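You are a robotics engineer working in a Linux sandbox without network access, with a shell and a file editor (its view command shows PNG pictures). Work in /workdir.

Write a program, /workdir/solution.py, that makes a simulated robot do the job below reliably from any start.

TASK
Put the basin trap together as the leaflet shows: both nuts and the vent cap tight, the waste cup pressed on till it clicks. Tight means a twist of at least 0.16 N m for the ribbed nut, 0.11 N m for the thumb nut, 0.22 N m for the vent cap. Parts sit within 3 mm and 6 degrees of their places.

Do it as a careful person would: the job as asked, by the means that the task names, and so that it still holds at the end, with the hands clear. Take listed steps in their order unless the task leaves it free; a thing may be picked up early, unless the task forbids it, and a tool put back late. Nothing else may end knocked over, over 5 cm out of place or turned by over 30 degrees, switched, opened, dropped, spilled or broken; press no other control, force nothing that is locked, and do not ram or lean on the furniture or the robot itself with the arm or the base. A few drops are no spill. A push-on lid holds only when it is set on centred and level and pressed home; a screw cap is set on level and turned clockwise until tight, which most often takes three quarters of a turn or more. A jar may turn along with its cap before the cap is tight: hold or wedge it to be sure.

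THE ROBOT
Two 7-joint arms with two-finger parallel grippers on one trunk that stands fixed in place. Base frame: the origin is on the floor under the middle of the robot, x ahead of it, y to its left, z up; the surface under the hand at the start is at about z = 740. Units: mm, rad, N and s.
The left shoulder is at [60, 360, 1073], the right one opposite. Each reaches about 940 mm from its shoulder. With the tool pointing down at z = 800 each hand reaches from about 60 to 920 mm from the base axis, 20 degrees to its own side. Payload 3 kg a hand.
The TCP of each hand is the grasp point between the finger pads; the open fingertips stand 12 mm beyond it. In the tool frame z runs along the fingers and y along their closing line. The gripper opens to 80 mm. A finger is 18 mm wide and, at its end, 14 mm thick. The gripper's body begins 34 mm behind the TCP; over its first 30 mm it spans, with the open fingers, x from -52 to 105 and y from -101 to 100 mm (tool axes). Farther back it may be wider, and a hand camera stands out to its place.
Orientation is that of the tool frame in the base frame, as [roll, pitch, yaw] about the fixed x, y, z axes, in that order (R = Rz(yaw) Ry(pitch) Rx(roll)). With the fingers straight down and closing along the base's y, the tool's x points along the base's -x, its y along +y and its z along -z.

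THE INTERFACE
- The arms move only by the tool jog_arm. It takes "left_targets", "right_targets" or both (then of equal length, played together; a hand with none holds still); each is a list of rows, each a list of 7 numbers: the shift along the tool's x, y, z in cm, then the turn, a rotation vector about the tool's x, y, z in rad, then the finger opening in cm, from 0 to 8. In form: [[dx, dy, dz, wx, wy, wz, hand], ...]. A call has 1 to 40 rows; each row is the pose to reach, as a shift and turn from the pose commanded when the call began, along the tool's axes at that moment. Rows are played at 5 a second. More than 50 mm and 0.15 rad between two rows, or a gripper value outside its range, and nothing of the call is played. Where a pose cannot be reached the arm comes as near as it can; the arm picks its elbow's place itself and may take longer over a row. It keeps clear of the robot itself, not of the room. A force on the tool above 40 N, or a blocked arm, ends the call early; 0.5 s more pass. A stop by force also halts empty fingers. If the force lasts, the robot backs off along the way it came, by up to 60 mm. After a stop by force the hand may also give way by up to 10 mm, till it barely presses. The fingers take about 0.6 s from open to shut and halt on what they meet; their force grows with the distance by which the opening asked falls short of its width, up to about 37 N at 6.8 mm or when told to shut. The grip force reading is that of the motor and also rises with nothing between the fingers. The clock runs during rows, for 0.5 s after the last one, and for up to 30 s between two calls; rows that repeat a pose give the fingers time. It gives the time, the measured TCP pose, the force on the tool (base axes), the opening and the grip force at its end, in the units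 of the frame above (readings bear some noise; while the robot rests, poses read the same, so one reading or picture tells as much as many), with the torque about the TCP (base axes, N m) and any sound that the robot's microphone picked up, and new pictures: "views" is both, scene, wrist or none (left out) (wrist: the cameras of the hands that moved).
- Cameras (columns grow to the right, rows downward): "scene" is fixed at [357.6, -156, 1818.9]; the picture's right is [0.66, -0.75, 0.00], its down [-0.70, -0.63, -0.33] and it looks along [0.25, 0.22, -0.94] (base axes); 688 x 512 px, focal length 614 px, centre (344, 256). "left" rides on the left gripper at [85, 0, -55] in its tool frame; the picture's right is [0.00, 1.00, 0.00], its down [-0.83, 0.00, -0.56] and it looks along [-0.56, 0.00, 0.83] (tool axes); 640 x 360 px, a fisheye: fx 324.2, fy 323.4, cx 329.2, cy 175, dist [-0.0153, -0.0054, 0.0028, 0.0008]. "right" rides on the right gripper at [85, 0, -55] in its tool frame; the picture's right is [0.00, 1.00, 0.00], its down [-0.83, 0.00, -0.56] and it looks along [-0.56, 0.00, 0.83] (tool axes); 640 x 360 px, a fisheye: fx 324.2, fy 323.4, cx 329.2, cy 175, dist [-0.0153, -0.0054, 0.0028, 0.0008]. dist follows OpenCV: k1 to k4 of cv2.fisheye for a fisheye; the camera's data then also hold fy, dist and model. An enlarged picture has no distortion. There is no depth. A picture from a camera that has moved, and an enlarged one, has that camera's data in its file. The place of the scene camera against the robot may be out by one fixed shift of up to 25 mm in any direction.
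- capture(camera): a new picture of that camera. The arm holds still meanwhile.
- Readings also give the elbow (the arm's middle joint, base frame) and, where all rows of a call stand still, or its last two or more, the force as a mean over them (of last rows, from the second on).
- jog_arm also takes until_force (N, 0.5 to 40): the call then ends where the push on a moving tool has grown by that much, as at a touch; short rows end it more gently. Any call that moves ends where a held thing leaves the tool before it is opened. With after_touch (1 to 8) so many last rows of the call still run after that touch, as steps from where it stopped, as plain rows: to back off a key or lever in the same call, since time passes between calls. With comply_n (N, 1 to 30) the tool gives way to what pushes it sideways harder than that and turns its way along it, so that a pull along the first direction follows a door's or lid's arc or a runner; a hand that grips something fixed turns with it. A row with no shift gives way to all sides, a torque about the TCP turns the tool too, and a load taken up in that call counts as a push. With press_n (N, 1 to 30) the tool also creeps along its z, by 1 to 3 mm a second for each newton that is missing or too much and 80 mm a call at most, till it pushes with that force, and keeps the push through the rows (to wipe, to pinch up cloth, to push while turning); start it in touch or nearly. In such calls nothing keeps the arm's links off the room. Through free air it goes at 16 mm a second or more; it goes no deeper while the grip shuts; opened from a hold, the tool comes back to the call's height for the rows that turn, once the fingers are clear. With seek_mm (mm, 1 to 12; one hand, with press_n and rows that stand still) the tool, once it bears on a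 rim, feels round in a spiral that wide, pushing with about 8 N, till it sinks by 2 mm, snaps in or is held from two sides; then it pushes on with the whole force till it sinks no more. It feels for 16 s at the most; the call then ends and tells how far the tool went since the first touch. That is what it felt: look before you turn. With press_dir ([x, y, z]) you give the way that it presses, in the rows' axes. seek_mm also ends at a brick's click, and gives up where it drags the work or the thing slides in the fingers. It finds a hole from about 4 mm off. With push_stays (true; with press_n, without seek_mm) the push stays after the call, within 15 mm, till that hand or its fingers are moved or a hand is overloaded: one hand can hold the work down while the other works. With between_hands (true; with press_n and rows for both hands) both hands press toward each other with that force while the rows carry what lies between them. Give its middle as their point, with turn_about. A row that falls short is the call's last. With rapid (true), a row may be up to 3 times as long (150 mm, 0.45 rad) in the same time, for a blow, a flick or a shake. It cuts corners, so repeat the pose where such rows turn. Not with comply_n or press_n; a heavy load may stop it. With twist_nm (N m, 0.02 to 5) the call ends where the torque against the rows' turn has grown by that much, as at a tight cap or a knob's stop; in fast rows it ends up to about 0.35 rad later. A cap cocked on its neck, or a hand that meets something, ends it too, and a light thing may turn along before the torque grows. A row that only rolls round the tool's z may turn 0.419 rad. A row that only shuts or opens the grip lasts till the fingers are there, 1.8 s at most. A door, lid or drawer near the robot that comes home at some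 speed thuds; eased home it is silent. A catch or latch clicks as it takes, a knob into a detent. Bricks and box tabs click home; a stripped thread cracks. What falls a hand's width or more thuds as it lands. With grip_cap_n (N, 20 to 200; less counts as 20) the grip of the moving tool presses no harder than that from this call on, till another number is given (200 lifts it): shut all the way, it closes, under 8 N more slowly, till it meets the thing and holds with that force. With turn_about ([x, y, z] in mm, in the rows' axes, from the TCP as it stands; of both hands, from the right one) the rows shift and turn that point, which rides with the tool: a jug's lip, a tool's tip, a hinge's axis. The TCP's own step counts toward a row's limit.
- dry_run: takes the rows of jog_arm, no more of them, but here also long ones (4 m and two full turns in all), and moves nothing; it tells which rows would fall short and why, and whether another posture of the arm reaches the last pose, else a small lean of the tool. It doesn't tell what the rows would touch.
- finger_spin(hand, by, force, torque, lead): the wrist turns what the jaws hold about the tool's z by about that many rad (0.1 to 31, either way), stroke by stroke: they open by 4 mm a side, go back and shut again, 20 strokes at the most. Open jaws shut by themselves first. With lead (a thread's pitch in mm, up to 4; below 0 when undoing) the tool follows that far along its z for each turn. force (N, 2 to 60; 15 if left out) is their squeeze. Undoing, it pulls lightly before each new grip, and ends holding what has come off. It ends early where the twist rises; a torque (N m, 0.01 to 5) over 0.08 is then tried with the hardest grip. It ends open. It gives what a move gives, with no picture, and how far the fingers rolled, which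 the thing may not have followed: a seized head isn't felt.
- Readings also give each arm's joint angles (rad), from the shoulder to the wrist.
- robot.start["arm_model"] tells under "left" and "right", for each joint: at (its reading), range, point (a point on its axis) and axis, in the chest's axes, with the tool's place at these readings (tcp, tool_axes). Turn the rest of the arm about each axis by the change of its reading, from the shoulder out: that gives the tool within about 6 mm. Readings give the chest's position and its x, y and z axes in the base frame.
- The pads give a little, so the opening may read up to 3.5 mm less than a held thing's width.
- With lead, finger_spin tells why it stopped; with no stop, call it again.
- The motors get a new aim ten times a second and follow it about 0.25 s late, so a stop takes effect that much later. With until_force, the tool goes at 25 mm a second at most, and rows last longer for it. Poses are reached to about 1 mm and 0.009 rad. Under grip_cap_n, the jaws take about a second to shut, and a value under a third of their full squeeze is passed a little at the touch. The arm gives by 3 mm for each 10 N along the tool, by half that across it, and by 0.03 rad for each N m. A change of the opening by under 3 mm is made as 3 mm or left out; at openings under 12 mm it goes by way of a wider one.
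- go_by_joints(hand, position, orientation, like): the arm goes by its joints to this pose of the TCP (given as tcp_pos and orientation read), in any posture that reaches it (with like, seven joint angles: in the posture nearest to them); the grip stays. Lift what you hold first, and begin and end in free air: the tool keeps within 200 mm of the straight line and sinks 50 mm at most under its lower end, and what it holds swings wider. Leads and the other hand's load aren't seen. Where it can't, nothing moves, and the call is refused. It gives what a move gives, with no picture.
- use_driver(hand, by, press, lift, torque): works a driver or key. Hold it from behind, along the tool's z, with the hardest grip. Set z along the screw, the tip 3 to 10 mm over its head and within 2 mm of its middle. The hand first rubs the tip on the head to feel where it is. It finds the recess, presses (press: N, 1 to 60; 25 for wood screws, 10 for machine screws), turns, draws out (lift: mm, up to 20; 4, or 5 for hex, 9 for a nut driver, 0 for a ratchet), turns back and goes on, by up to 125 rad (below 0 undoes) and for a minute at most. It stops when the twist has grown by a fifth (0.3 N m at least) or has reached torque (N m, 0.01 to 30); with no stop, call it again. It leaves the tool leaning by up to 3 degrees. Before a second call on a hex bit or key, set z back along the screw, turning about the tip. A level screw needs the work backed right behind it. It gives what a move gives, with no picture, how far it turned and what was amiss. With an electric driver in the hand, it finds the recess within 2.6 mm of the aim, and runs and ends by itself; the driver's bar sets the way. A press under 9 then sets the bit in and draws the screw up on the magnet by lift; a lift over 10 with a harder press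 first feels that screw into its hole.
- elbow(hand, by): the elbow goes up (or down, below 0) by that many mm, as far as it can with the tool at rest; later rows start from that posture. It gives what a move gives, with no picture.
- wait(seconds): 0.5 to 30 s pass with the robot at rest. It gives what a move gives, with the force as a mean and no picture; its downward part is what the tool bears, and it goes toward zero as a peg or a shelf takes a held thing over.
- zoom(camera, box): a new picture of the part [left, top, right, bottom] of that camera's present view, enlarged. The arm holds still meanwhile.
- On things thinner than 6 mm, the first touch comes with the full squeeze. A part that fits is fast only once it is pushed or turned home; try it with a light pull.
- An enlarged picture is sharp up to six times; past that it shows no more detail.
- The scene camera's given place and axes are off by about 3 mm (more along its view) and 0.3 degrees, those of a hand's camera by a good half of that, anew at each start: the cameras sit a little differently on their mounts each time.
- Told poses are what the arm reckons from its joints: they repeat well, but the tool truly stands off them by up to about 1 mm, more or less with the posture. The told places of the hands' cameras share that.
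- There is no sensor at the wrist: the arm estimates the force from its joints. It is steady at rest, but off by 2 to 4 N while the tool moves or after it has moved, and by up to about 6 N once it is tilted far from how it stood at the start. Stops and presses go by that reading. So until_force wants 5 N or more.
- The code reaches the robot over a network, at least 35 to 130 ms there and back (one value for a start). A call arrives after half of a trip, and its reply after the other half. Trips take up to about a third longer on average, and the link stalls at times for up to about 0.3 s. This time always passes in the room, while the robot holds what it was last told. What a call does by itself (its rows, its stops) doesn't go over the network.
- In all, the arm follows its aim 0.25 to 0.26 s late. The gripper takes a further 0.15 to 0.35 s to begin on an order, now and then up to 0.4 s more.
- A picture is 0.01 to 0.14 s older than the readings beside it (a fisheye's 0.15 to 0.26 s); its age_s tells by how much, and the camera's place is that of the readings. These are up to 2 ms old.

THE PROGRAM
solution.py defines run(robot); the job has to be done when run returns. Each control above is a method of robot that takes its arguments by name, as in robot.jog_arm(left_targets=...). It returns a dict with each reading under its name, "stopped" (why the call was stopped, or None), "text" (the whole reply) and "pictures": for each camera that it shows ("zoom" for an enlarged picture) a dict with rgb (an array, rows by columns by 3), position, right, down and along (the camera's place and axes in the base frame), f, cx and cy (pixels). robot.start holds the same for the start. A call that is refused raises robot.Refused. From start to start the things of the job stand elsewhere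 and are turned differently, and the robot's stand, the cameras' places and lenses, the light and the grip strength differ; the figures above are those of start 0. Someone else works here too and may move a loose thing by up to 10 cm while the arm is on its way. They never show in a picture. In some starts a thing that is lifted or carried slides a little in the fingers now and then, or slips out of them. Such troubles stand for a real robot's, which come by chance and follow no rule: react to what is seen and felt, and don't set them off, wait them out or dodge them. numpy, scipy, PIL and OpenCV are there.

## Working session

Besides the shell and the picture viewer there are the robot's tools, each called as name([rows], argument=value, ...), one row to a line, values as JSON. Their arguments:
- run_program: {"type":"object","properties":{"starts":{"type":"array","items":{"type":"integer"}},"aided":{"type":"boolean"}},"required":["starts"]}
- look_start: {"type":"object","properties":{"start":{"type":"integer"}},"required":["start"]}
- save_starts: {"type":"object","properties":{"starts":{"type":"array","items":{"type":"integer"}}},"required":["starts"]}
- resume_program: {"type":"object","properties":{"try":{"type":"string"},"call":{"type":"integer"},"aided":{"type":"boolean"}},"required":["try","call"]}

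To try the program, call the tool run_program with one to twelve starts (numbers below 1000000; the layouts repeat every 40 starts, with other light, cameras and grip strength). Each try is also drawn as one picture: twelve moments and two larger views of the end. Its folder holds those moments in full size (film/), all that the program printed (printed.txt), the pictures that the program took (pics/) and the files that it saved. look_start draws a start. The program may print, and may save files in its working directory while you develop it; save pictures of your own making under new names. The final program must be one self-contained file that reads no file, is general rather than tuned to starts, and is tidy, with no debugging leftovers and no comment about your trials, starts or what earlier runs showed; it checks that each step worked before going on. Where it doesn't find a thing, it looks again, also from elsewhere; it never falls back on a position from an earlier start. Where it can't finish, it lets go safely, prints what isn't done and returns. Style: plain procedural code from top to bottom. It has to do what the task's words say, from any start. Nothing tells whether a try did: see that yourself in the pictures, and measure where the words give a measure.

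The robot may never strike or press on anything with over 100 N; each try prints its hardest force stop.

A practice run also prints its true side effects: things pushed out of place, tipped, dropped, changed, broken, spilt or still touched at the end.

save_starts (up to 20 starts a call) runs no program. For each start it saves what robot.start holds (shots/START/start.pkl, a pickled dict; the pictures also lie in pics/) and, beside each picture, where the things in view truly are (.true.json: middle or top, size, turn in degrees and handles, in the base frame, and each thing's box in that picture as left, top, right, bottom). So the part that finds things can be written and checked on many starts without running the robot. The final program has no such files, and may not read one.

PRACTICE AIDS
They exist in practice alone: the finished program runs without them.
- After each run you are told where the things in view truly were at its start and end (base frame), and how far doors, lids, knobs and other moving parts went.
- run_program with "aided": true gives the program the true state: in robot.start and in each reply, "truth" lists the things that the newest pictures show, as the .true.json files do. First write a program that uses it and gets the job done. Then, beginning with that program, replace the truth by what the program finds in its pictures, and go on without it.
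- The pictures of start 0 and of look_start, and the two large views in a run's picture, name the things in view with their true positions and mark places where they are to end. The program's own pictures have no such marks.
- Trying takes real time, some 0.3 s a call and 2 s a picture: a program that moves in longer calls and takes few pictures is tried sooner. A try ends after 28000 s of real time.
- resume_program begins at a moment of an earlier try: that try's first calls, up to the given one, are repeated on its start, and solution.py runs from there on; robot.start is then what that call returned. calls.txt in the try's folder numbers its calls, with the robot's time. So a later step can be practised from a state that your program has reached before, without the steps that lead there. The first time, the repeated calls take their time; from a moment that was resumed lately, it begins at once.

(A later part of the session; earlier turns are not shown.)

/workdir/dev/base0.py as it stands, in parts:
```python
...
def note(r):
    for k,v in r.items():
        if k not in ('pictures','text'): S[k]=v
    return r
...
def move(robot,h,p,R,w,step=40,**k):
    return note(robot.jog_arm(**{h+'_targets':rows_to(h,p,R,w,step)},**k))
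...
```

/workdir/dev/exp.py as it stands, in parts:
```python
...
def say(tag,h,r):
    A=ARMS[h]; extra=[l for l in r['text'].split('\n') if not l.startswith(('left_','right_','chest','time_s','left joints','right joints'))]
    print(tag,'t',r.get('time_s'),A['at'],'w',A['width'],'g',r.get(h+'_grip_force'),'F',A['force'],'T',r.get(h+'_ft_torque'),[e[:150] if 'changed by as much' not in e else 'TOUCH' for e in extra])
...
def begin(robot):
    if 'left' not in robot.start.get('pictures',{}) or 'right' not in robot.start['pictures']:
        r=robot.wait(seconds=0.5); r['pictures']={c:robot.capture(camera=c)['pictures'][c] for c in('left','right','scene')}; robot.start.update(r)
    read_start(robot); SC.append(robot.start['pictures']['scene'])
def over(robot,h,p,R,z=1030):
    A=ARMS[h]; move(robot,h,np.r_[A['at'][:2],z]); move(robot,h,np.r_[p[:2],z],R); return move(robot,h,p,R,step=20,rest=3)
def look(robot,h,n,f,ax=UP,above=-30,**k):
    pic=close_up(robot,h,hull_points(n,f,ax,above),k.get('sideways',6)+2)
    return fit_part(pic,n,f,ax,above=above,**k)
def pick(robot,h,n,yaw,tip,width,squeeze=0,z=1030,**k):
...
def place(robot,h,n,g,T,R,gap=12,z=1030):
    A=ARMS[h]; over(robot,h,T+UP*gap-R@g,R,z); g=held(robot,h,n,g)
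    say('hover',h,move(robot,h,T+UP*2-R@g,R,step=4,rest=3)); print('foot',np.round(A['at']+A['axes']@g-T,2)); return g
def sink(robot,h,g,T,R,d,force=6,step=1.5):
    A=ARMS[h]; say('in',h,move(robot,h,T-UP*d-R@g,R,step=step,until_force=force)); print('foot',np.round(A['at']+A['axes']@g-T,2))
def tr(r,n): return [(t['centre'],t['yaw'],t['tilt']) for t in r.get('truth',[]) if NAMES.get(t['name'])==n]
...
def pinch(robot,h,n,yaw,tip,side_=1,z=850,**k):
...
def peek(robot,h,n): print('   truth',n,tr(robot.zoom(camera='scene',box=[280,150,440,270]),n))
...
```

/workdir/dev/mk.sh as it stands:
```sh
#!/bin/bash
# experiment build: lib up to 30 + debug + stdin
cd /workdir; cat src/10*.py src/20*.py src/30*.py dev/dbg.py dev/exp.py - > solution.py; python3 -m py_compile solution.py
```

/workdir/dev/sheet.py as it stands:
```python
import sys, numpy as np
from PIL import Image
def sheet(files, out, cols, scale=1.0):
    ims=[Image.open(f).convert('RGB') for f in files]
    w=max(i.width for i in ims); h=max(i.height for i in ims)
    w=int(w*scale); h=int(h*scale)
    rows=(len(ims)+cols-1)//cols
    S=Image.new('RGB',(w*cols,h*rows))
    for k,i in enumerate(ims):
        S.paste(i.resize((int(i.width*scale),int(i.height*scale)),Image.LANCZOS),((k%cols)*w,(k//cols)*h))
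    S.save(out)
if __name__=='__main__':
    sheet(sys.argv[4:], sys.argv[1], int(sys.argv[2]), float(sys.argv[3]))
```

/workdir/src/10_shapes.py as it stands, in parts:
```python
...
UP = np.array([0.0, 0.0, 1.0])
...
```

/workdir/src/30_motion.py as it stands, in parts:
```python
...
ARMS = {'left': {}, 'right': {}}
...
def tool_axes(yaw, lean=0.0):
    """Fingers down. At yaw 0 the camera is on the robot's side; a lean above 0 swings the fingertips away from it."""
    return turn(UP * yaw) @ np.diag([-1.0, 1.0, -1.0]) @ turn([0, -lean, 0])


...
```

resume_program(try="013_start11", call=230, aided=true)

```text
start 11: the program ran to its end; ended at 736 s after 90 calls; force stops 0; side effects: none; picture: runs/014_start11/film.png
truly, at the start (base frame, mm): inlet pipe middle [477.0, 97.0, 782.0], turned 162.0 degrees; blue washer middle [642.0, 287.0, 761.0], turned -81.0 degrees; red ring middle [606.0, 524.0, 759.0], turned -81.0 degrees; valve seat middle [586.0, -154.0, 752.0], turned -58.0 degrees; valve float middle [475.0, -352.0, 756.0], turned -26.0 degrees; black gasket middle [630.0, 364.0, 760.0], turned -81.0 degrees; strainer middle [617.0, 448.0, 762.0], turned -81.0 degrees; drain cover middle [420.0, -106.0, 751.0], turned -7.0 degrees; ribbed nut middle [817.0, 461.0, 753.0], turned 84.0 degrees; vent cap middle [538.0, -76.0, 761.0], turned -173.0 degrees; waste cup middle [469.0, 467.0, 774.0], turned -5.0 degrees; thumb nut middle [526.0, -230.0, 746.0], turned 77.0 degrees; ribbed board middle [624.0, 404.0, 748.0], turned -81.0 degrees; leaflet middle [837.0, -59.0, 873.0], turned -92.0 degrees
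truly, at the end (base frame, mm): inlet pipe middle [590.0, 115.0, 877.0], turned -67.0 degrees; red ring middle [590.0, 25.0, 870.0], turned -77.0 degrees; black gasket middle [592.0, 115.0, 879.0], turned -90.0 degrees; strainer middle [590.0, 116.0, 925.0], turned -80.0 degrees; drain cover middle [579.0, 118.0, 945.0], turned -11.0 degrees; ribbed nut middle [590.0, 115.0, 864.0], turned 87.0 degrees; vent cap middle [590.0, 25.0, 893.0], turned -175.0 degrees; waste cup middle [444.0, 382.0, 765.0], turned -6.0 degrees; thumb nut middle [574.0, 116.0, 933.0], turned 24.0 degrees; ribbed board middle [624.0, 404.0, 748.0], turned -81.0 degrees
 42.7 F [-0.1  0.4 -0.7] T [0.08, 0.1, 0.13] []
foot [  0.03   0.35 -27.33]
   truth strainer [([590.0, 116.0, 946.0], -81.0, 0)]
   fit 8 strainer [589.14 106.76 945.46] d [-0.2 -7.8  0.3] tilt [3.7 5.7] 0.29
   fit 9 thumb [ 526.55 -229.94  738.52] d [ 0.6  0.1 -1.5] tilt [0. 0.] 0.96
down t 656.7 [ 526.4 -230.1  754. ] w 40.6 g 0.0 F [-0.8 -1.8  1.2] T [0.09, -0.19, 0.17] []
shut t 658.6 [ 526.4 -230.1  754.1] w 23.4 g 42.9 F [-0.5 -2.   1.3] T [0.1, -0.16, 0.17] []
expected in hand [-0.15  0.18 14.1 ]
lift t 660.6 [ 526.8 -229.8  794.3] w 23.4 g 42.8 F [-1.7 -1.9 -2. ] T [0.19, -0.22, 0.03] []
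   fit 10 thumb [ 526.62 -229.76  778.75] d [-0.3 -0.1 -1.5] tilt [ 0.2 -0.1] 1.00
in hand [ 0.18  0.07 15.55] [-0.2 -0.2]
   fit 11 strainer [582.63 115.34 942.49] d [-6.7  0.7 -2.7] tilt [0. 0.] 0.30
   fit 12 thumb [582.41 116.01 976.81] d [0.1 0.5 0.1] tilt [ 0.3 -0.2] 0.99
in hand [ 0.05  0.59 15.49] [-0.1 -0.2]
hover t 672.6 [582.7 115.2 982.6] w 23.4 g 43.3 F [-1.1 -1.6  0.2] T [0.07, -0.22, 0.06] []
foot [0.04 0.35 2.32]
in t 676.2 [582.8 114.3 968.4] w 23.4 g 43.3 F [-1.2 -2.3 -0.7] T [0.11, -0.29, 0.22] []
foot [  0.08  -0.42 -11.88]
   truth thumb [([582.0, 114.0, 960.0], 77.0, 0)]
spin t 696.5 [582.6 114.2 965.2] w 0.0 g 0.1 F [-1.4 -1.2  0.6] T [0.11, -0.27, 0.06] ['fingers rolled: 1.047', 'strokes: 1', 'stopped: the grip shut on nothing']
   truth thumb [([579.0, 114.0, 935.0], 20.0, 36)]
   fit 13 thumb [592.2  104.46 953.03] d [  2.9 -10.1  -3.2] tilt [0. 0.] 0.28
   fit 14 cover [ 420.19 -105.33  739.11] d [ 0.2  0.7 -0.9] tilt [0. 0.] 0.98
down t 710.0 [ 420.6 -105.7  757.2] w 69.9 g 0.1 F [-1.2 -2.1  0.6] T [0.19, -0.37, 0.15] []
shut t 712.1 [ 420.6 -105.7  757.3] w 52.0 g 42.6 F [-0.9 -2.   0.5] T [0.17, -0.34, 0.15] []
expected in hand [ 0.41  0.39 17.3 ]
lift t 714.3 [ 420.6 -105.6  796.6] w 52.0 g 42.6 F [-0.8 -1.3 -1.4] T [0.15, -0.15, -0.03] []
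   fit 15 cover [ 425.33 -105.48  777.15] d [ 5.2 -0.2 -2.2] tilt [ 2.4 -0. ] 0.74
in hand [-4.77  0.15 19.44] [-2.2 -0.1]
   fit 16 cover [577.5  114.85 986.32] d [-4.7 -0.3  1.1] tilt [-0.3 -0.5] 0.94
in hand [-0.1  -0.16 18.38] [ 0.3 -0.2]
hover t 723.2 [582.7 115.6 986. ] w 52.0 g 43.1 F [-1.2  0.3 -1.8] T [-0.1, -0.34, 0.14] []
foot [0.22 0.04 1.83]
in t 728.1 [582.7 115.5 964.8] w 52.0 g 42.9 F [-1.5 -0.8 -1.7] T [0.07, -0.42, 0.01] []
foot [  0.17   0.11 -19.37]
   truth cover [([582.0, 116.0, 958.0], -7.0, 0)]
   fit 17 cover [597.79 107.89 957.2 ] d [ 8.5 -6.7  0.2] tilt [-2.5  7.2] 0.32
```

```bash
cd /workdir && head -32 runs/014_start11/printed.txt | cut -c1-200; python3 dev/sheet.py pics/s.png 4 0.5 runs/014_start11/fit_00[1-8]*.jpg runs/014_start11/fit_009*.jpg runs/014_start11/fit_01[456]*.jpg
```

```text
   fit 1 gasket [629.48 363.45 756.53] d [-0.5 -0.6 -0.5] tilt [0. 0.] 0.99
down t 587.4 [629.3 387.2 770.7] w 17.4 g 0.1 F [ 0.3  1.  -0.1] T [-0.16, 0.02, 0.3] []
shut t 589.5 [629.4 386.9 770.8] w 7.8 g 26.4 F [0.7 0.2 0. ] T [-0.04, -0.04, 0.2] []
expected in hand [ -0.12 -23.5   13.72]
lift t 591.7 [629.  386.9 810.3] w 7.8 g 26.0 F [ 0.2  0.9 -1. ] T [0.01, 0.03, 0.16] []
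   fit 2 gasket [627.81 362.78 796.19] d [-1.3 -0.7 -0.3] tilt [0. 0.] 0.99
in hand [  1.15 -24.17  14.03] [0.1 0.2]
   fit 3 gasket [589.64 114.58 976.02] d [-0.1 -0.3 -0.5] tilt [-0.3  0.3] 0.97
in hand [  1.25 -24.49  14.51] [0.1 0.2]
hover t 601.1 [590.4 138.9 960.8] w 7.8 g 25.6 F [-0.4  0.9  0.3] T [0.0, -0.02, 0.29] []
foot [-0.06 -0.22  2.02]
in t 603.6 [590.6 138.9 954. ] w 7.8 g 25.8 F [-0.1  0.7 -0.4] T [0.13, -0.02, 0.09] []
foot [-0.21 -0.26 -4.67]
   truth gasket [([590.0, 115.0, 943.0], -85.0, 0)]
open t 605.2 [590.9 141.2 954.1] w 15.6 g 0.0 F [ 0.9  0.9 -0.6] T [0.03, 0.0, 0.18] []
   truth gasket [([592.0, 115.0, 879.0], -90.0, 0)]
   truth gasket [([592.0, 115.0, 879.0], -90.0, 0)]
   fit 4 gasket [581.89 106.16 935.81] d [-7.4 -8.4 -3.4] tilt [12.2 13. ] 0.27
   fit 5 strainer [616.93 447.43 756.42] d [-0.1 -0.6 -0.6] tilt [0. 0.] 0.90
down t 619.7 [616.8 446.9 773.6] w 31.7 g 0.0 F [0.4 0.8 0.2] T [-0.18, -0.01, 0.34] []
shut t 621.6 [616.8 447.  773.6] w 14.8 g 42.8 F [0.3 0.7 0.4] T [-0.15, -0.03, 0.34] []
expected in hand [-0.16  0.4  16.6 ]
lift t 623.8 [616.6 447.3 813. ] w 14.8 g 42.8 F [ 0.9  0.6 -1.3] T [0.14, 0.29, 0.18] []
   fit 6 strainer [616.41 446.8  796.21] d [-0.3 -0.9 -0.2] tilt [0.2 0. ] 0.70
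in hand [ 0.16 -0.53 16.79] [-0.1  0.1]
   fit 7 strainer [589.49 114.63 979.48] d [ 0.  -0.2 -0.1] tilt [0.  0.4] 0.78
in hand [ 0.11 -0.71 16.93] [-0.   0.2]
hover t 632.7 [589.7 115.3 986.3] w 14.8 g 43.0 F [ 1.2  1.  -0.4] T [-0.05, 0.13, 0.23] []
foot [ 0.32 -0.07  1.88]
in t 639.1 [589.5 115.6 957.1] w 14.8 g 42.7 F [-0.1  0.4 -0.7] T [0.08, 0.1, 0.13] []
foot [  0.03   0.35 -27.33]
   truth strainer [([590.0, 116.0, 946.0], -81.0, 0)]
```

View /workdir/pics/s.png

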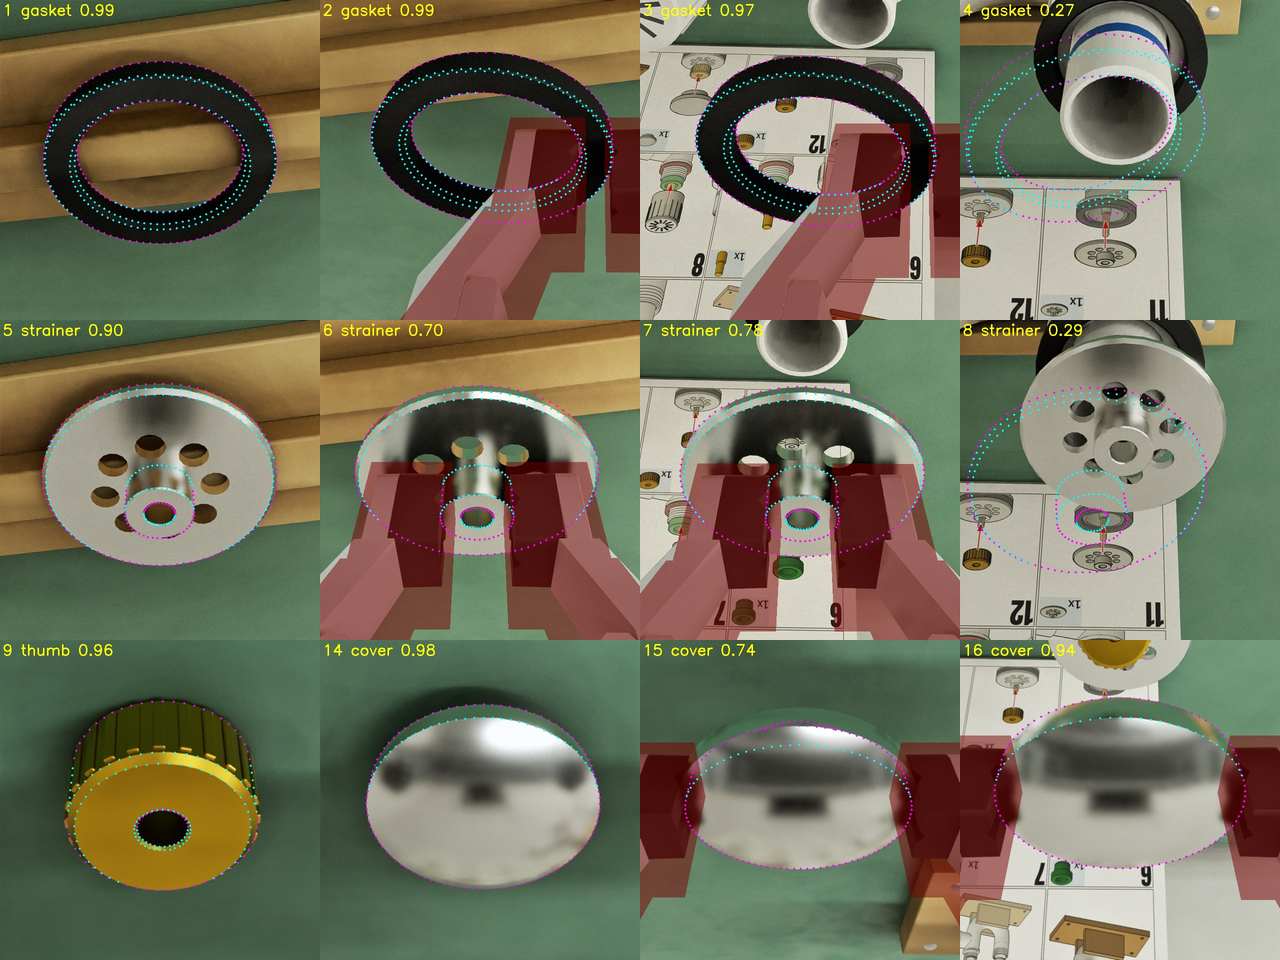

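View /workdir/runs/014_start11/film.png

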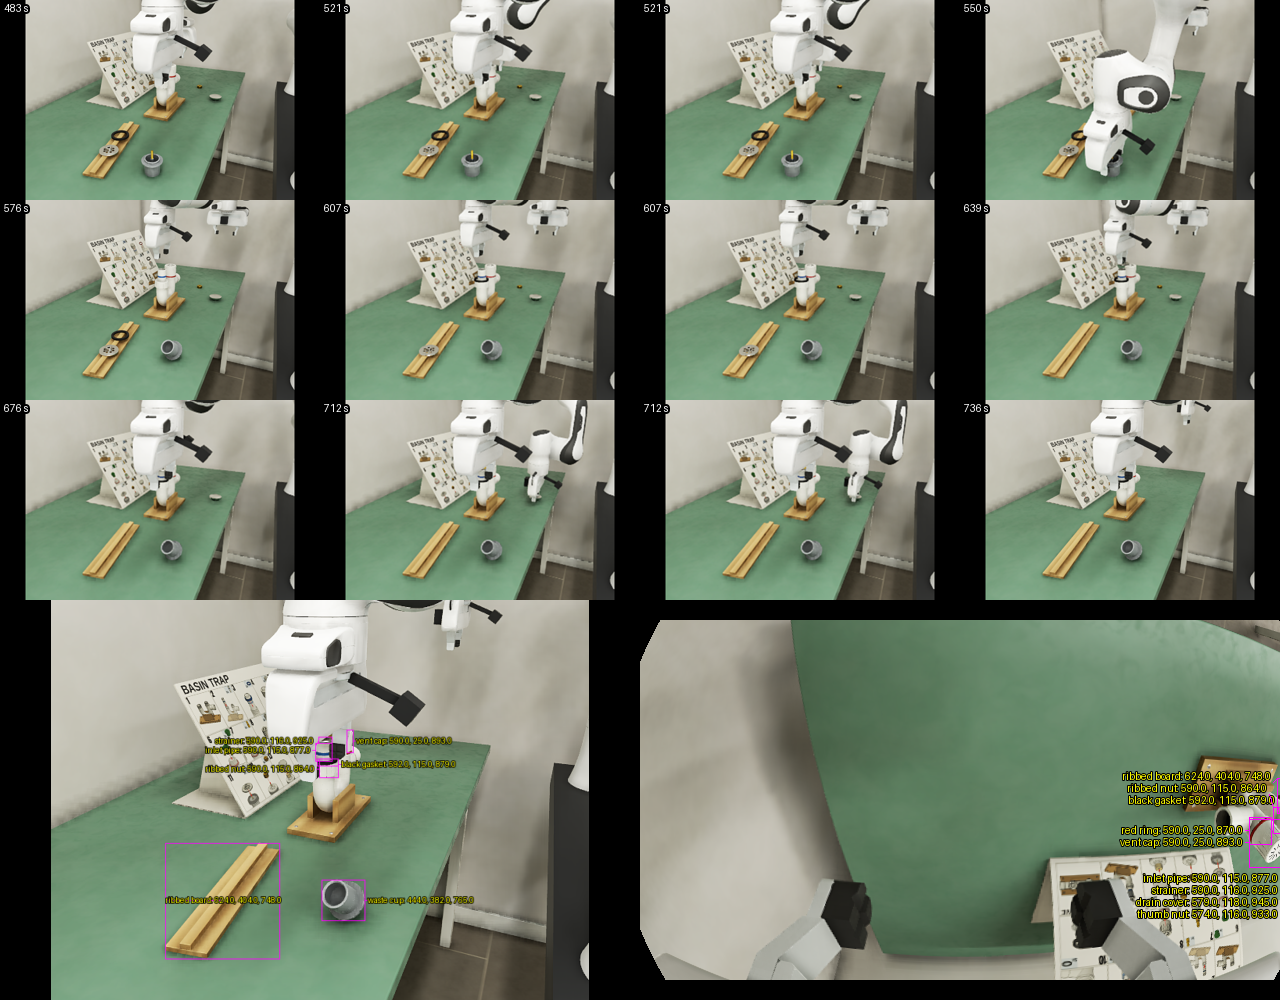

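```bash
cd /workdir && paste <(sed -n '190,235p' runs/013_start11/calls.txt | cut -c1-90) <(sed -n '190,235p' runs/014_start11/calls.txt | cut -c1-90); head -3 runs/014_start11/calls.txt; ls runs/014_start11/film
```

```text
190 414.9 s zoom	190 414.9 s zoom
191 481.9 s finger_spin	191 481.9 s finger_spin
192 481.9 s zoom	192 481.9 s zoom
193 483.4 s jog_arm	193 483.4 s jog_arm
194 483.5 s zoom	194 483.5 s zoom
195 487.4 s jog_arm	195 487.4 s jog_arm
196 488.4 s wait	196 488.4 s wait
197 488.4 s capture	197 488.4 s capture
198 488.5 s capture	198 488.5 s capture
199 488.5 s capture	199 488.5 s capture
200 489.3 s jog_arm	200 489.3 s jog_arm
201 492.8 s jog_arm	201 492.8 s jog_arm
202 494.8 s jog_arm	202 494.8 s jog_arm
203 521.4 s finger_spin	203 521.4 s finger_spin
204 521.4 s zoom	204 521.4 s zoom
205 535.1 s finger_spin	205 535.1 s finger_spin
206 535.2 s zoom	206 535.2 s zoom
207 536.3 s jog_arm	207 536.3 s jog_arm
208 539.9 s jog_arm	208 539.9 s jog_arm
209 541.6 s jog_arm	209 541.6 s jog_arm
210 542.4 s jog_arm	210 542.4 s jog_arm
211 545.4 s jog_arm	211 545.4 s jog_arm
212 545.4 s zoom	212 545.4 s zoom
213 547.2 s jog_arm	213 547.2 s jog_arm
214 549.5 s jog_arm	214 549.5 s jog_arm
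215 551.5 s jog_arm	215 551.5 s jog_arm
216 553.6 s jog_arm	216 553.6 s jog_arm
217 553.6 s zoom	217 553.6 s zoom
218 556.0 s jog_arm	218 556.0 s jog_arm
219 559.1 s jog_arm	219 559.1 s jog_arm
220 560.8 s jog_arm	220 560.9 s jog_arm
221 560.9 s zoom	221 560.9 s zoom
222 563.0 s jog_arm	222 563.0 s jog_arm
223 566.6 s jog_arm	223 567.2 s jog_arm
224 566.7 s zoom	224 567.2 s zoom
225 569.6 s jog_arm	225 570.5 s jog_arm
226 569.7 s zoom	226 570.5 s zoom
227 571.8 s jog_arm	227 572.9 s jog_arm
228 573.3 s jog_arm	228 574.4 s jog_arm
229 573.3 s zoom	229 574.4 s zoom
230 573.9 s zoom	230 575.0 s zoom
	231 576.0 s wait
	232 576.1 s capture
	233 576.1 s capture
	234 576.2 s capture
	235 577.6 s jog_arm
1 2.6 s jog_arm
2 5.1 s jog_arm
3 6.1 s wait
00_483s.png
01_521s.png
02_521s.png
03_550s.png
04_576s.png
05_607s.png
06_607s.png
07_639s.png
08_676s.png
09_712s.png
10_712s.png
11_736s.png
```

```bash
cd /workdir && python3 dev/sheet.py pics/s.png 2 1.0 runs/014_start11/film/03_550s.png runs/014_start11/film/04_576s.png; ls runs/013_start11/film runs/014_start11/pics | head -40; head -20 runs/013_start11/printed.txt | cut -c1-200
```

```text
runs/013_start11/film:
00_259s.png
01_273s.png
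02_289s.png
03_324s.png
04_341s.png
05_359s.png
06_380s.png
07_401s.png
08_482s.png
09_521s.png
10_550s.png
11_574s.png

runs/014_start11/pics:
273_zoom.json
273_zoom.png
275_left.json
275_left.png
276_right.json
276_right.png
277_scene.json
277_scene.png
281_zoom.json
281_zoom.png
286_zoom.json
286_zoom.png
290_zoom.json
290_zoom.png
293_zoom.json
293_zoom.png
295_zoom.json
295_zoom.png
298_zoom.json
298_zoom.png
300_zoom.json
300_zoom.png
304_zoom.json
304_zoom.png
309_zoom.json
spin t 521.4 [590.2  25.3 909.2] w 67.6 g 0.1 F [-1.4 -0.8 -0.3] T [-0.02, -0.34, 0.01] ['fingers rolled: 1.641', 'strokes: 4', 'stopped: the twist at the wrist rose to the torque asked for']
the twist at the wrist rose to the torque asked for ['stopped', 'text', 'time_s', 'left_tcp_pos', 'left_orientation', 'left_ft_force', 'left_mean force', 'left_ft_torque', 'left_width', 'left_grip_for
   truth cap [([590.0, 25.0, 893.0], -175.0, 0)]
spin t 535.1 [590.3  25.7 908.8] w 67.6 g 0.1 F [-2.1 -1.9 -0.4] T [0.19, -0.35, 0.07] ['fingers rolled: 0.0', 'strokes: 2', 'stopped: the twist at the wrist rose to the torque asked for']
the twist at the wrist rose to the torque asked for ['stopped', 'text', 'time_s', 'left_tcp_pos', 'left_orientation', 'left_ft_force', 'left_mean force', 'left_ft_torque', 'left_width', 'left_grip_for
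   truth cap [([590.0, 25.0, 893.0], -175.0, 0)]
   fit 1 cup [468.56 465.95 739.87] d [-0.4 -1.  -0.1] tilt [0. 0.] 0.95
down t 549.5 [468.8 466.8 779.6] w 72.8 g 0.0 F [ 0.6 -0.1 -0.4] T [0.09, 0.06, 0.26] []
shut t 551.5 [468.8 466.8 779.6] w 55.6 g 42.8 F [ 0.5 -0.1 -0.3] T [0.1, 0.06, 0.26] []
expected in hand [ 0.52 -0.82 39.6 ]
lift t 553.6 [468.8 466.8 819.1] w 55.6 g 42.7 F [ 0.1  0.5 -0.7] T [-0.02, 0.04, 0.02] []
   fit 2 cup [468.61 466.11 779.31] d [ 0.   0.2 -0.2] tilt [-0.1 -0. ] 0.94
in hand [ 0.47 -0.67 39.79] [-0.3 -0.1]
   fit 3 cup [589.38 114.8  931.32] d [ 0.1  0.2 -0.2] tilt [ 0.5 -0. ] 0.95
in hand [ 0.4  -0.42 39.98] [-0.3 -0. ]
hover t 563.0 [589.8 115.2 961.1] w 55.6 g 42.6 F [ 0.8  0.3 -1.1] T [0.0, 0.14, 0.06] []
foot [0.2  0.32 1.72]
in t 566.6 [589.9 115.6 941.2] w 55.6 g 43.0 F [0.2 1.  0.6] T [-0.01, -0.08, 0.22] ['TOUCH']
foot [  0.02   0.36 -18.17]
   truth cup [([590.0, 116.0, 935.0], -5.0, 1)]
```

View /workdir/pics/s.png

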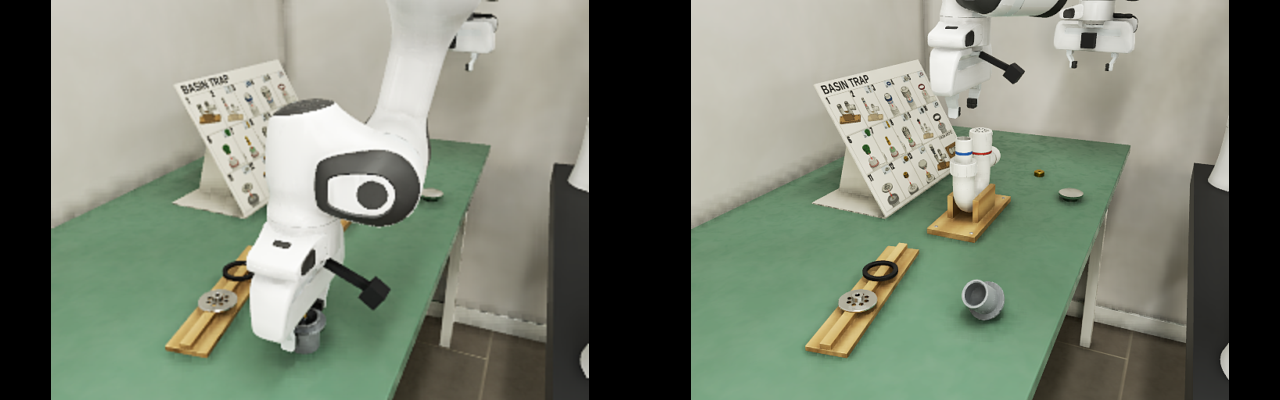

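```bash
cd /workdir
dev/mk.sh <<'EOF'
def run(robot):
    begin(robot); R=tool_axes(0)
    h='left'; A=ARMS[h]; A['lens_shift']=np.array([.2,.85,-.6]); A['opening']=0
    T=np.array([589.4,114.6,919.4]); print(A['at'],A['width'])
    g=np.array([.47,-.67,39.8]); g=place(robot,h,'cup',g,T,R,z=1020); sink(robot,h,g,T,R,25,force=6)
    sink(robot,h,g,T,R,35,force=35,step=1.5); peek(robot,h,'cup')
    say('open',h,move(robot,h,opening=70,rest=3)); move(robot,h,A['at']+UP*50,rest=3); C=look(robot,h,'cup',T-UP*20,above=30)[0]; peek(robot,h,'cup')
    T=C+UP*44.3
    g=pinch(robot,h,'gasket',0,1.2,side_=1,z=1030,grip_cap_n=20)
    g=place(robot,h,'gasket',g,T,R,gap=32,z=1030); sink(robot,h,g,T,R,5,step=0.7); peek(robot,h,'gasket')
    say('open',h,move(robot,h,A['at']+R[:,1]*2.5,opening=16,rest=4,grip_cap_n=200)); peek(robot,h,'gasket'); move(robot,h,A['at']+UP*35,step=8); peek(robot,h,'gasket')
    move(robot,h,C+UP*100,opening=70,rest=3); look(robot,h,'gasket',C+UP*39.2,tilt=.2)
    T=C+UP*67.5
    g=pick(robot,h,'strainer',0,3.7,16,z=1030); g=place(robot,h,'strainer',g,T,R,z=1030); sink(robot,h,g,T,R,27,step=1); peek(robot,h,'strainer')
    move(robot,h,opening=30,rest=3); move(robot,h,C+UP*100,opening=70,rest=3); look(robot,h,'strainer',C+UP*45.2,tilt=.1)
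    move(robot,h,np.array([450,450,1000.]))
    h='right'; A=ARMS[h]; A['lens_shift']=np.array([0,-.85,3.])
    g=pick(robot,h,'thumb',0,2,25,z=1030); over(robot,h,T+UP*40-R@g,R,1030); T=look(robot,h,'strainer',C+UP*45.2)[0]+UP*22.3
    g=place(robot,h,'thumb',g,T,R,z=1000); sink(robot,h,g,T,R,12,step=1); peek(robot,h,'thumb')
    for k in range(4):
        r=note(robot.finger_spin(hand=h,by=12,force=20,torque=0.18,lead=1.5)); say('spin',h,r); peek(robot,h,'thumb')
        if r['stopped']: break
    move(robot,h,C+UP*110,opening=70,rest=3); look(robot,h,'thumb',C+UP*56.2)
    T=T+UP*1
    g=pick(robot,h,'cover',0,5,54,z=1030); g=place(robot,h,'cover',g,T,R,gap=20,z=1030); sink(robot,h,g,T,R,20,step=1); peek(robot,h,'cover')
    move(robot,h,opening=70,rest=3); move(robot,h,C+UP*120,rest=3); look(robot,h,'cover',C+UP*57,tilt=.1,above=10)
    move(robot,h,np.array([450,-400,1050.]))
EOF
```

```text
(no output)
```

resume_program(try="013_start11", call=217, aided=true)

```text
start 11: the program ran to its end; ended at 910 s after 108 calls; force stops 0; side effects: none; picture: runs/015_start11/film.png
truly, at the start (base frame, mm): inlet pipe middle [477.0, 97.0, 782.0], turned 162.0 degrees; blue washer middle [642.0, 287.0, 761.0], turned -81.0 degrees; red ring middle [606.0, 524.0, 759.0], turned -81.0 degrees; valve seat middle [586.0, -154.0, 752.0], turned -58.0 degrees; valve float middle [475.0, -352.0, 756.0], turned -26.0 degrees; black gasket middle [630.0, 364.0, 760.0], turned -81.0 degrees; strainer middle [617.0, 448.0, 762.0], turned -81.0 degrees; drain cover middle [420.0, -106.0, 751.0], turned -7.0 degrees; ribbed nut middle [817.0, 461.0, 753.0], turned 84.0 degrees; vent cap middle [538.0, -76.0, 761.0], turned -173.0 degrees;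 waste cup middle [469.0, 467.0, 774.0], turned -5.0 degrees; thumb nut middle [526.0, -230.0, 746.0], turned 77.0 degrees; ribbed board middle [624.0, 404.0, 748.0], turned -81.0 degrees; leaflet middle [837.0, -59.0, 873.0], turned -92.0 degrees
truly, at the end (base frame, mm): inlet pipe middle [590.0, 115.0, 877.0], turned 52.0 degrees; red ring middle [590.0, 25.0, 870.0], turned -77.0 degrees; black gasket middle [590.0, 115.0, 943.0], turned 32.0 degrees; strainer middle [590.0, 115.0, 952.0], turned 39.0 degrees; drain cover middle [590.0, 115.0, 973.0], turned -6.0 degrees; ribbed nut middle [590.0, 115.0, 864.0], turned 87.0 degrees; vent cap middle [590.0, 25.0, 893.0], turned -175.0 degrees; waste cup middle [590.0, 115.0, 934.0], turned 114.0 degrees; ribbed board middle [624.0, 404.0, 748.0], turned -81.0 degrees
13.6 ]
lift t 659.6 [ 526.4 -229.8  794.1] w 23.4 g 42.8 F [-0.7 -2.3 -0.9] T [0.24, -0.21, 0.04] []
   fit 12 thumb [ 526.23 -229.71  778.78] d [-0.4 -0.2 -1.7] tilt [ 0.2 -0.2] 1.00
in hand [ 0.14  0.1  15.32] [-0.  -0.2]
   fit 13 strainer [590.   115.42 945.73] d [0.9 0.8 0.3] tilt [0. 0.] 0.92
   fit 14 thumb [589.42 115.49 980.47] d [-0.2 -0.3  0.3] tilt [ 0.2 -0. ] 1.00
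in hand [ 0.35 -0.21 15.04] [-0.  0.]
hover t 671.6 [590.8 115.5 985. ] w 23.4 g 42.7 F [-3.4 -2.2 -1. ] T [0.36, -0.43, 0.11] []
foot [ 0.42 -0.13  1.94]
in t 674.9 [590.6 115.6 976.9] w 23.4 g 43.0 F [-3.3 -2.8 -0.8] T [0.33, -0.49, 0.19] ['TOUCH']
foot [ 0.22 -0.03 -6.16]
   truth thumb [([590.0, 116.0, 969.0], 77.0, 0)]
spin t 725.2 [589.6 115.4 976.6] w 37.7 g 0.0 F [-2.3 -2.   0.1] T [0.2, -0.47, 0.1] ['fingers rolled: 12.008', 'strokes: 5']
   truth thumb [([589.0, 116.0, 968.0], 109.0, 0)]
spin t 778.1 [589.6 114.4 976.7] w 37.7 g 0.0 F [-1.4 -0.7 -1.2] T [0.1, -0.33, -0.06] ['fingers rolled: 12.008', 'strokes: 6']
   truth thumb [([591.0, 115.0, 968.0], 139.0, 0)]
spin t 830.5 [590.7 115.  976.9] w 37.7 g 0.0 F [-1.1 -1.3  0.1] T [0.06, -0.15, -0.01] ['fingers rolled: 12.008', 'strokes: 6']
   truth thumb [([591.0, 115.0, 968.0], 171.0, 0)]
spin t 873.4 [589.  117.5 977.3] w 37.7 g 0.1 F [-1.7 -2.1 -1.6] T [0.19, -0.34, -0.07] ['fingers rolled: 12.008', 'strokes: 5']
   truth thumb [([590.0, 115.0, 967.0], -157.0, 0)]
   fit 15 thumb [590.85 115.28 959.67] d [1.8 0.6 3.3] tilt [0. 0.] 0.91
   fit 16 cover [ 420.27 -105.52  739.35] d [ 0.3  0.5 -0.7] tilt [0. 0.] 0.99
down t 885.9 [ 421.1 -106.   757.4] w 69.7 g 0.0 F [-0.2 -2.2 -0.6] T [0.21, -0.22, 0.0] []
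shut t 887.8 [ 421.1 -106.   757.5] w 52.3 g 42.9 F [-0.3 -2.2 -0.9] T [0.22, -0.21, -0.01] []
expected in hand [ 0.7   0.51 17.5 ]
lift t 890.0 [ 420.7 -106.1  797.2] w 52.3 g 42.9 F [ 0.1 -2.3 -1.4] T [0.15, -0.17, -0.02] []
   fit 17 cover [ 424.98 -105.77  776.86] d [ 5.1 -0.2 -2.8] tilt [2.3 0.1] 0.74
in hand [-4.42  0.36 20.31] [-1.9 -0. ]
   fit 18 cover [585.19 115.63 990.43] d [-5.  -0.1  1.6] tilt [-0.6 -0.2] 0.95
in hand [ 0.61  0.24 18.67] [ 0.6 -0.2]
hover t 899.0 [590.7 115.1 989.8] w 52.3 g 42.7 F [-0.3 -1.  -1.3] T [0.14, -0.13, 0.07] []
foot [ 0.09 -0.09  2.1 ]
in t 902.4 [591.  115.7 980.6] w 52.3 g 42.5 F [-1.  -1.6 -0.7] T [0.21, -0.11, 0.11] ['TOUCH']
foot [ 0.39  0.51 -7.1 ]
   truth cover [([590.0, 115.0, 974.0], -6.0, 0)]
   fit 19 cover [590.11 115.7  962.31] d [1.1 1.  5.1] tilt [-0.1 -0.2] 0.98
```

```bash
cd /workdir && cut -c1-200 runs/015_start11/printed.txt
```

```text
[468.8 466.8 819. ] 55.6
   fit 1 cup [589.9  115.02 930.63] d [-0.1  0.2 -0.1] tilt [-0.   0.1] 0.97
in hand [ 0.6  -0.44 39.86] [-0.3 -0.1]
hover t 564.0 [589.7 115.6 961.6] w 55.6 g 43.5 F [ 0.6  0.2 -0.8] T [0.08, 0.13, 0.18] []
foot [-0.14  0.74  2.33]
in t 568.1 [590.1 114.4 941.2] w 55.6 g 42.8 F [0.1 0.4 0.4] T [0.18, -0.08, 0.12] ['TOUCH']
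foot [ -0.1   -0.58 -18.06]
in t 571.0 [591.8 113.9 939.9] w 55.6 g 43.1 F [-3.9  2.5 31.5] T [0.09, 0.09, 0.27] ['heard: snap']
foot [  2.2   -1.2  -19.37]
   truth cup [([592.0, 114.0, 934.0], -5.0, 1)]
open t 573.2 [592.5 114.4 939.9] w 69.7 g 0.0 F [ 0.3  1.6 -0.8] T [0.06, 0.01, 0.29] []
   fit 2 cup [589.06 114.66 900.2 ] d [-0.3  0.1  0.8] tilt [0. 0.] 0.93
   truth cup [([590.0, 115.0, 934.0], -5.0, 0)]
   fit 3 gasket [629.5  363.45 756.36] d [-0.5 -0.6 -0.6] tilt [0. 0.] 0.99
down t 586.2 [629.7 387.3 770.6] w 16.9 g 0.0 F [0.8 0.  0. ] T [0.17, 0.12, 0.15] []
shut t 588.6 [629.7 387.3 770.6] w 7.8 g 27.7 F [ 1.   0.  -0.1] T [0.17, 0.14, 0.15] []
expected in hand [  0.22 -23.9   13.51]
lift t 590.5 [630.4 387.7 810.8] w 7.8 g 28.6 F [-0.1  0.9 -1.5] T [-0.04, -0.16, 0.0] []
   fit 4 gasket [628.74 363.43 796.65] d [-1.4 -0.4 -0.6] tilt [0.2 0.2] 0.99
in hand [  1.59 -24.27  14.17] [-0.1  0.2]
   fit 5 gasket [589.51 115.29 976.68] d [ 0.4 -0.2 -0.3] tilt [ 0.1 -0.1] 0.97
in hand [  1.15 -24.46  14.44] [0.  0.1]
hover t 600.2 [590.6 139.2 960.7] w 7.8 g 27.7 F [0.3 1.6 0. ] T [-0.02, 0.12, 0.31] []
foot [0.44 0.03 1.85]
in t 602.8 [590.7 139.  957.4] w 7.8 g 27.1 F [ 0.2  0.9 -0.8] T [-0.05, -0.05, 0.2] ['TOUCH']
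foot [ 0.49 -0.14 -1.5 ]
   truth gasket [([590.0, 115.0, 947.0], -84.0, 0)]
open t 604.3 [590.4 142.  957.7] w 15.6 g 0.1 F [ 0.3  0.9 -0.4] T [0.05, -0.01, 0.1] []
   truth gasket [([590.0, 115.0, 943.0], -87.0, 1)]
   truth gasket [([590.0, 116.0, 943.0], -87.0, 0)]
   fit 6 gasket [588.51 114.95 939.52] d [-0.5  0.3  0.1] tilt [0.1 0.1] 0.86
   fit 7 strainer [616.61 447.52 756.32] d [-0.4 -0.5 -0.7] tilt [0. 0.] 0.90
down t 618.6 [616.9 447.7 772.6] w 31.7 g 0.1 F [ 0.6  0.2 -0.2] T [0.05, 0.06, 0.02] []
shut t 620.5 [616.9 447.7 772.6] w 14.8 g 43.5 F [ 0.5  0.2 -0.2] T [0.06, 0.04, 0.05] []
expected in hand [ 0.37 -0.12 15.6 ]
lift t 622.5 [616.4 446.9 812.8] w 14.8 g 42.8 F [-0.5  0.8 -0.6] T [0.07, 0.07, 0.04] []
   fit 8 strainer [616.2  446.55 796.6 ] d [ 0.1 -0.2 -0.6] tilt [0.2 0.2] 0.72
in hand [ 0.27 -0.29 16.2 ] [-0.5 -0. ]
   fit 9 strainer [589.3  114.66 979.38] d [-0.1 -0.  -0.1] tilt [0.5 0. ] 0.79
in hand [ 0.37 -0.33 16.32] [-0.4 -0. ]
hover t 631.4 [589.7 114.9 986.1] w 14.8 g 43.1 F [0.9 1.  0. ] T [-0.02, 0.05, 0.08] []
foot [ 0.24 -0.09  2.08]
in t 638.0 [589.4 114.9 962. ] w 14.8 g 42.9 F [1.2 0.9 0.8] T [-0.04, 0.35, 0.22] ['TOUCH']
foot [ -0.03  -0.09 -22.02]
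   truth strainer [([590.0, 115.0, 952.0], -81.0, 0)]
   fit 10 strainer [589.29 114.24 945.55] d [ 0.2 -0.4  0.2] tilt [-0.1  0.1] 0.93
   fit 11 thumb [ 526.51 -229.89  738.62] d [ 0.5  0.1 -1.4] tilt [0. 0.] 0.96
down t 655.5 [ 526.3 -230.2  753.6] w 40.6 g 0.0 F [-0.6 -0.9  1.1] T [0.05, -0.13, 0.05] []
shut t 657.5 [ 526.3 -230.2  753.6] w 23.4 g 43.1 F [-0.7 -1.2  1.3] T [0.03, -0.14, 0.04] []
expected in hand [-0.24  0.32 13.6 ]
lift t 659.6 [ 526.4 -229.8  794.1] w 23.4 g 42.8 F [-0.7 -2.3 -0.9] T [0.24, -0.21, 0.04] []
   fit 12 thumb [ 526.23 -229.71  778.78] d [-0.4 -0.2 -1.7] tilt [ 0.2 -0.2] 1.00
in hand [ 0.14  0.1  15.32] [-0.  -0.2]
   fit 13 strainer [590.   115.42 945.73] d [0.9 0.8 0.3] tilt [0. 0.] 0.92
   fit 14 thumb [589.42 115.49 980.47] d [-0.2 -0.3  0.3] tilt [ 0.2 -0. ] 1.00
in hand [ 0.35 -0.21 15.04] [-0.  0.]
hover t 671.6 [590.8 115.5 985. ] w 23.4 g 42.7 F [-3.4 -2.2 -1. ] T [0.36, -0.43, 0.11] []
foot [ 0.42 -0.13  1.94]
in t 674.9 [590.6 115.6 976.9] w 23.4 g 43.0 F [-3.3 -2.8 -0.8] T [0.33, -0.49, 0.19] ['TOUCH']
foot [ 0.22 -0.03 -6.16]
   truth thumb [([590.0, 116.0, 969.0], 77.0, 0)]
spin t 725.2 [589.6 115.4 976.6] w 37.7 g 0.0 F [-2.3 -2.   0.1] T [0.2, -0.47, 0.1] ['fingers rolled: 12.008', 'strokes: 5']
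   truth thumb [([589.0, 116.0, 968.0], 109.0, 0)]
spin t 778.1 [589.6 114.4 976.7] w 37.7 g 0.0 F [-1.4 -0.7 -1.2] T [0.1, -0.33, -0.06] ['fingers rolled: 12.008', 'strokes: 6']
   truth thumb [([591.0, 115.0, 968.0], 139.0, 0)]
spin t 830.5 [590.7 115.  976.9] w 37.7 g 0.0 F [-1.1 -1.3  0.1] T [0.06, -0.15, -0.01] ['fingers rolled: 12.008', 'strokes: 6']
   truth thumb [([591.0, 115.0, 968.0], 171.0, 0)]
spin t 873.4 [589.  117.5 977.3] w 37.7 g 0.1 F [-1.7 -2.1 -1.6] T [0.19, -0.34, -0.07] ['fingers rolled: 12.008', 'strokes: 5']
   truth thumb [([590.0, 115.0, 967.0], -157.0, 0)]
   fit 15 thumb [590.85 115.28 959.67] d [1.8 0.6 3.3] tilt [0. 0.] 0.91
   fit 16 cover [ 420.27 -105.52  739.35] d [ 0.3  0.5 -0.7] tilt [0. 0.] 0.99
down t 885.9 [ 421.1 -106.   757.4] w 69.7 g 0.0 F [-0.2 -2.2 -0.6] T [0.21, -0.22, 0.0] []
shut t 887.8 [ 421.1 -106.   757.5] w 52.3 g 42.9 F [-0.3 -2.2 -0.9] T [0.22, -0.21, -0.01] []
expected in hand [ 0.7   0.51 17.5 ]
lift t 890.0 [ 420.7 -106.1  797.2] w 52.3 g 42.9 F [ 0.1 -2.3 -1.4] T [0.15, -0.17, -0.02] []
   fit 17 cover [ 424.98 -105.77  776.86] d [ 5.1 -0.2 -2.8] tilt [2.3 0.1] 0.74
in hand [-4.42  0.36 20.31] [-1.9 -0. ]
   fit 18 cover [585.19 115.63 990.43] d [-5.  -0.1  1.6] tilt [-0.6 -0.2] 0.95
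in hand [ 0.61  0.24 18.67] [ 0.6 -0.2]
hover t 899.0 [590.7 115.1 989.8] w 52.3 g 42.7 F [-0.3 -1.  -1.3] T [0.14, -0.13, 0.07] []
foot [ 0.09 -0.09  2.1 ]
in t 902.4 [591.  115.7 980.6] w 52.3 g 42.5 F [-1.  -1.6 -0.7] T [0.21, -0.11, 0.11] ['TOUCH']
foot [ 0.39  0.51 -7.1 ]
   truth cover [([590.0, 115.0, 974.0], -6.0, 0)]
   fit 19 cover [590.11 115.7  962.31] d [1.1 1.  5.1] tilt [-0.1 -0.2] 0.98
```

```bash
cd /workdir
grep -n "finger_spin" runs/015_start11/calls.txt | tail -5; dev/mk.sh <<'EOF'
def both(robot):
    r=robot.zoom(camera='scene',box=[280,150,440,270]); print('    ',[(n,tr(r,n)) for n in ('thumb','cup')])
def run(robot):
    begin(robot); h='right'; A=ARMS[h]; print(A['at'],A['width']); both(robot)
    xy=A['at'][:2].copy()
    for k in range(6):
        move(robot,h,opening=36,rest=2)
        move(robot,h,np.r_[xy,A['at'][2]],tool_axes(2.0),rest=2)
        say('shut',h,move(robot,h,opening=0,rest=3))
        rows=[[0,0,0,0,0,0,0]]*4+[[0,0,0,0,0,0.2*i,0] for i in range(1,21)]+[[0,0,0,0,0,4.0,0]]*2
        r=note(robot.jog_arm(right_targets=rows,press_n=20,twist_nm=0.25,push_stays=True)); say('turn',h,r); print('   yaw',np.round(r['right_orientation'],3)); 
        say('wait',h,note(robot.wait(seconds=0.5)))
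        say('open',h,note(robot.jog_arm(right_targets=[[0,0,0,0,0,0,3.6]]*3))); both(robot)
EOF
```

```text
205:205 535.1 s finger_spin
296:296 725.2 s finger_spin
298:298 778.1 s finger_spin
300:300 830.5 s finger_spin
302:302 873.4 s finger_spin
```

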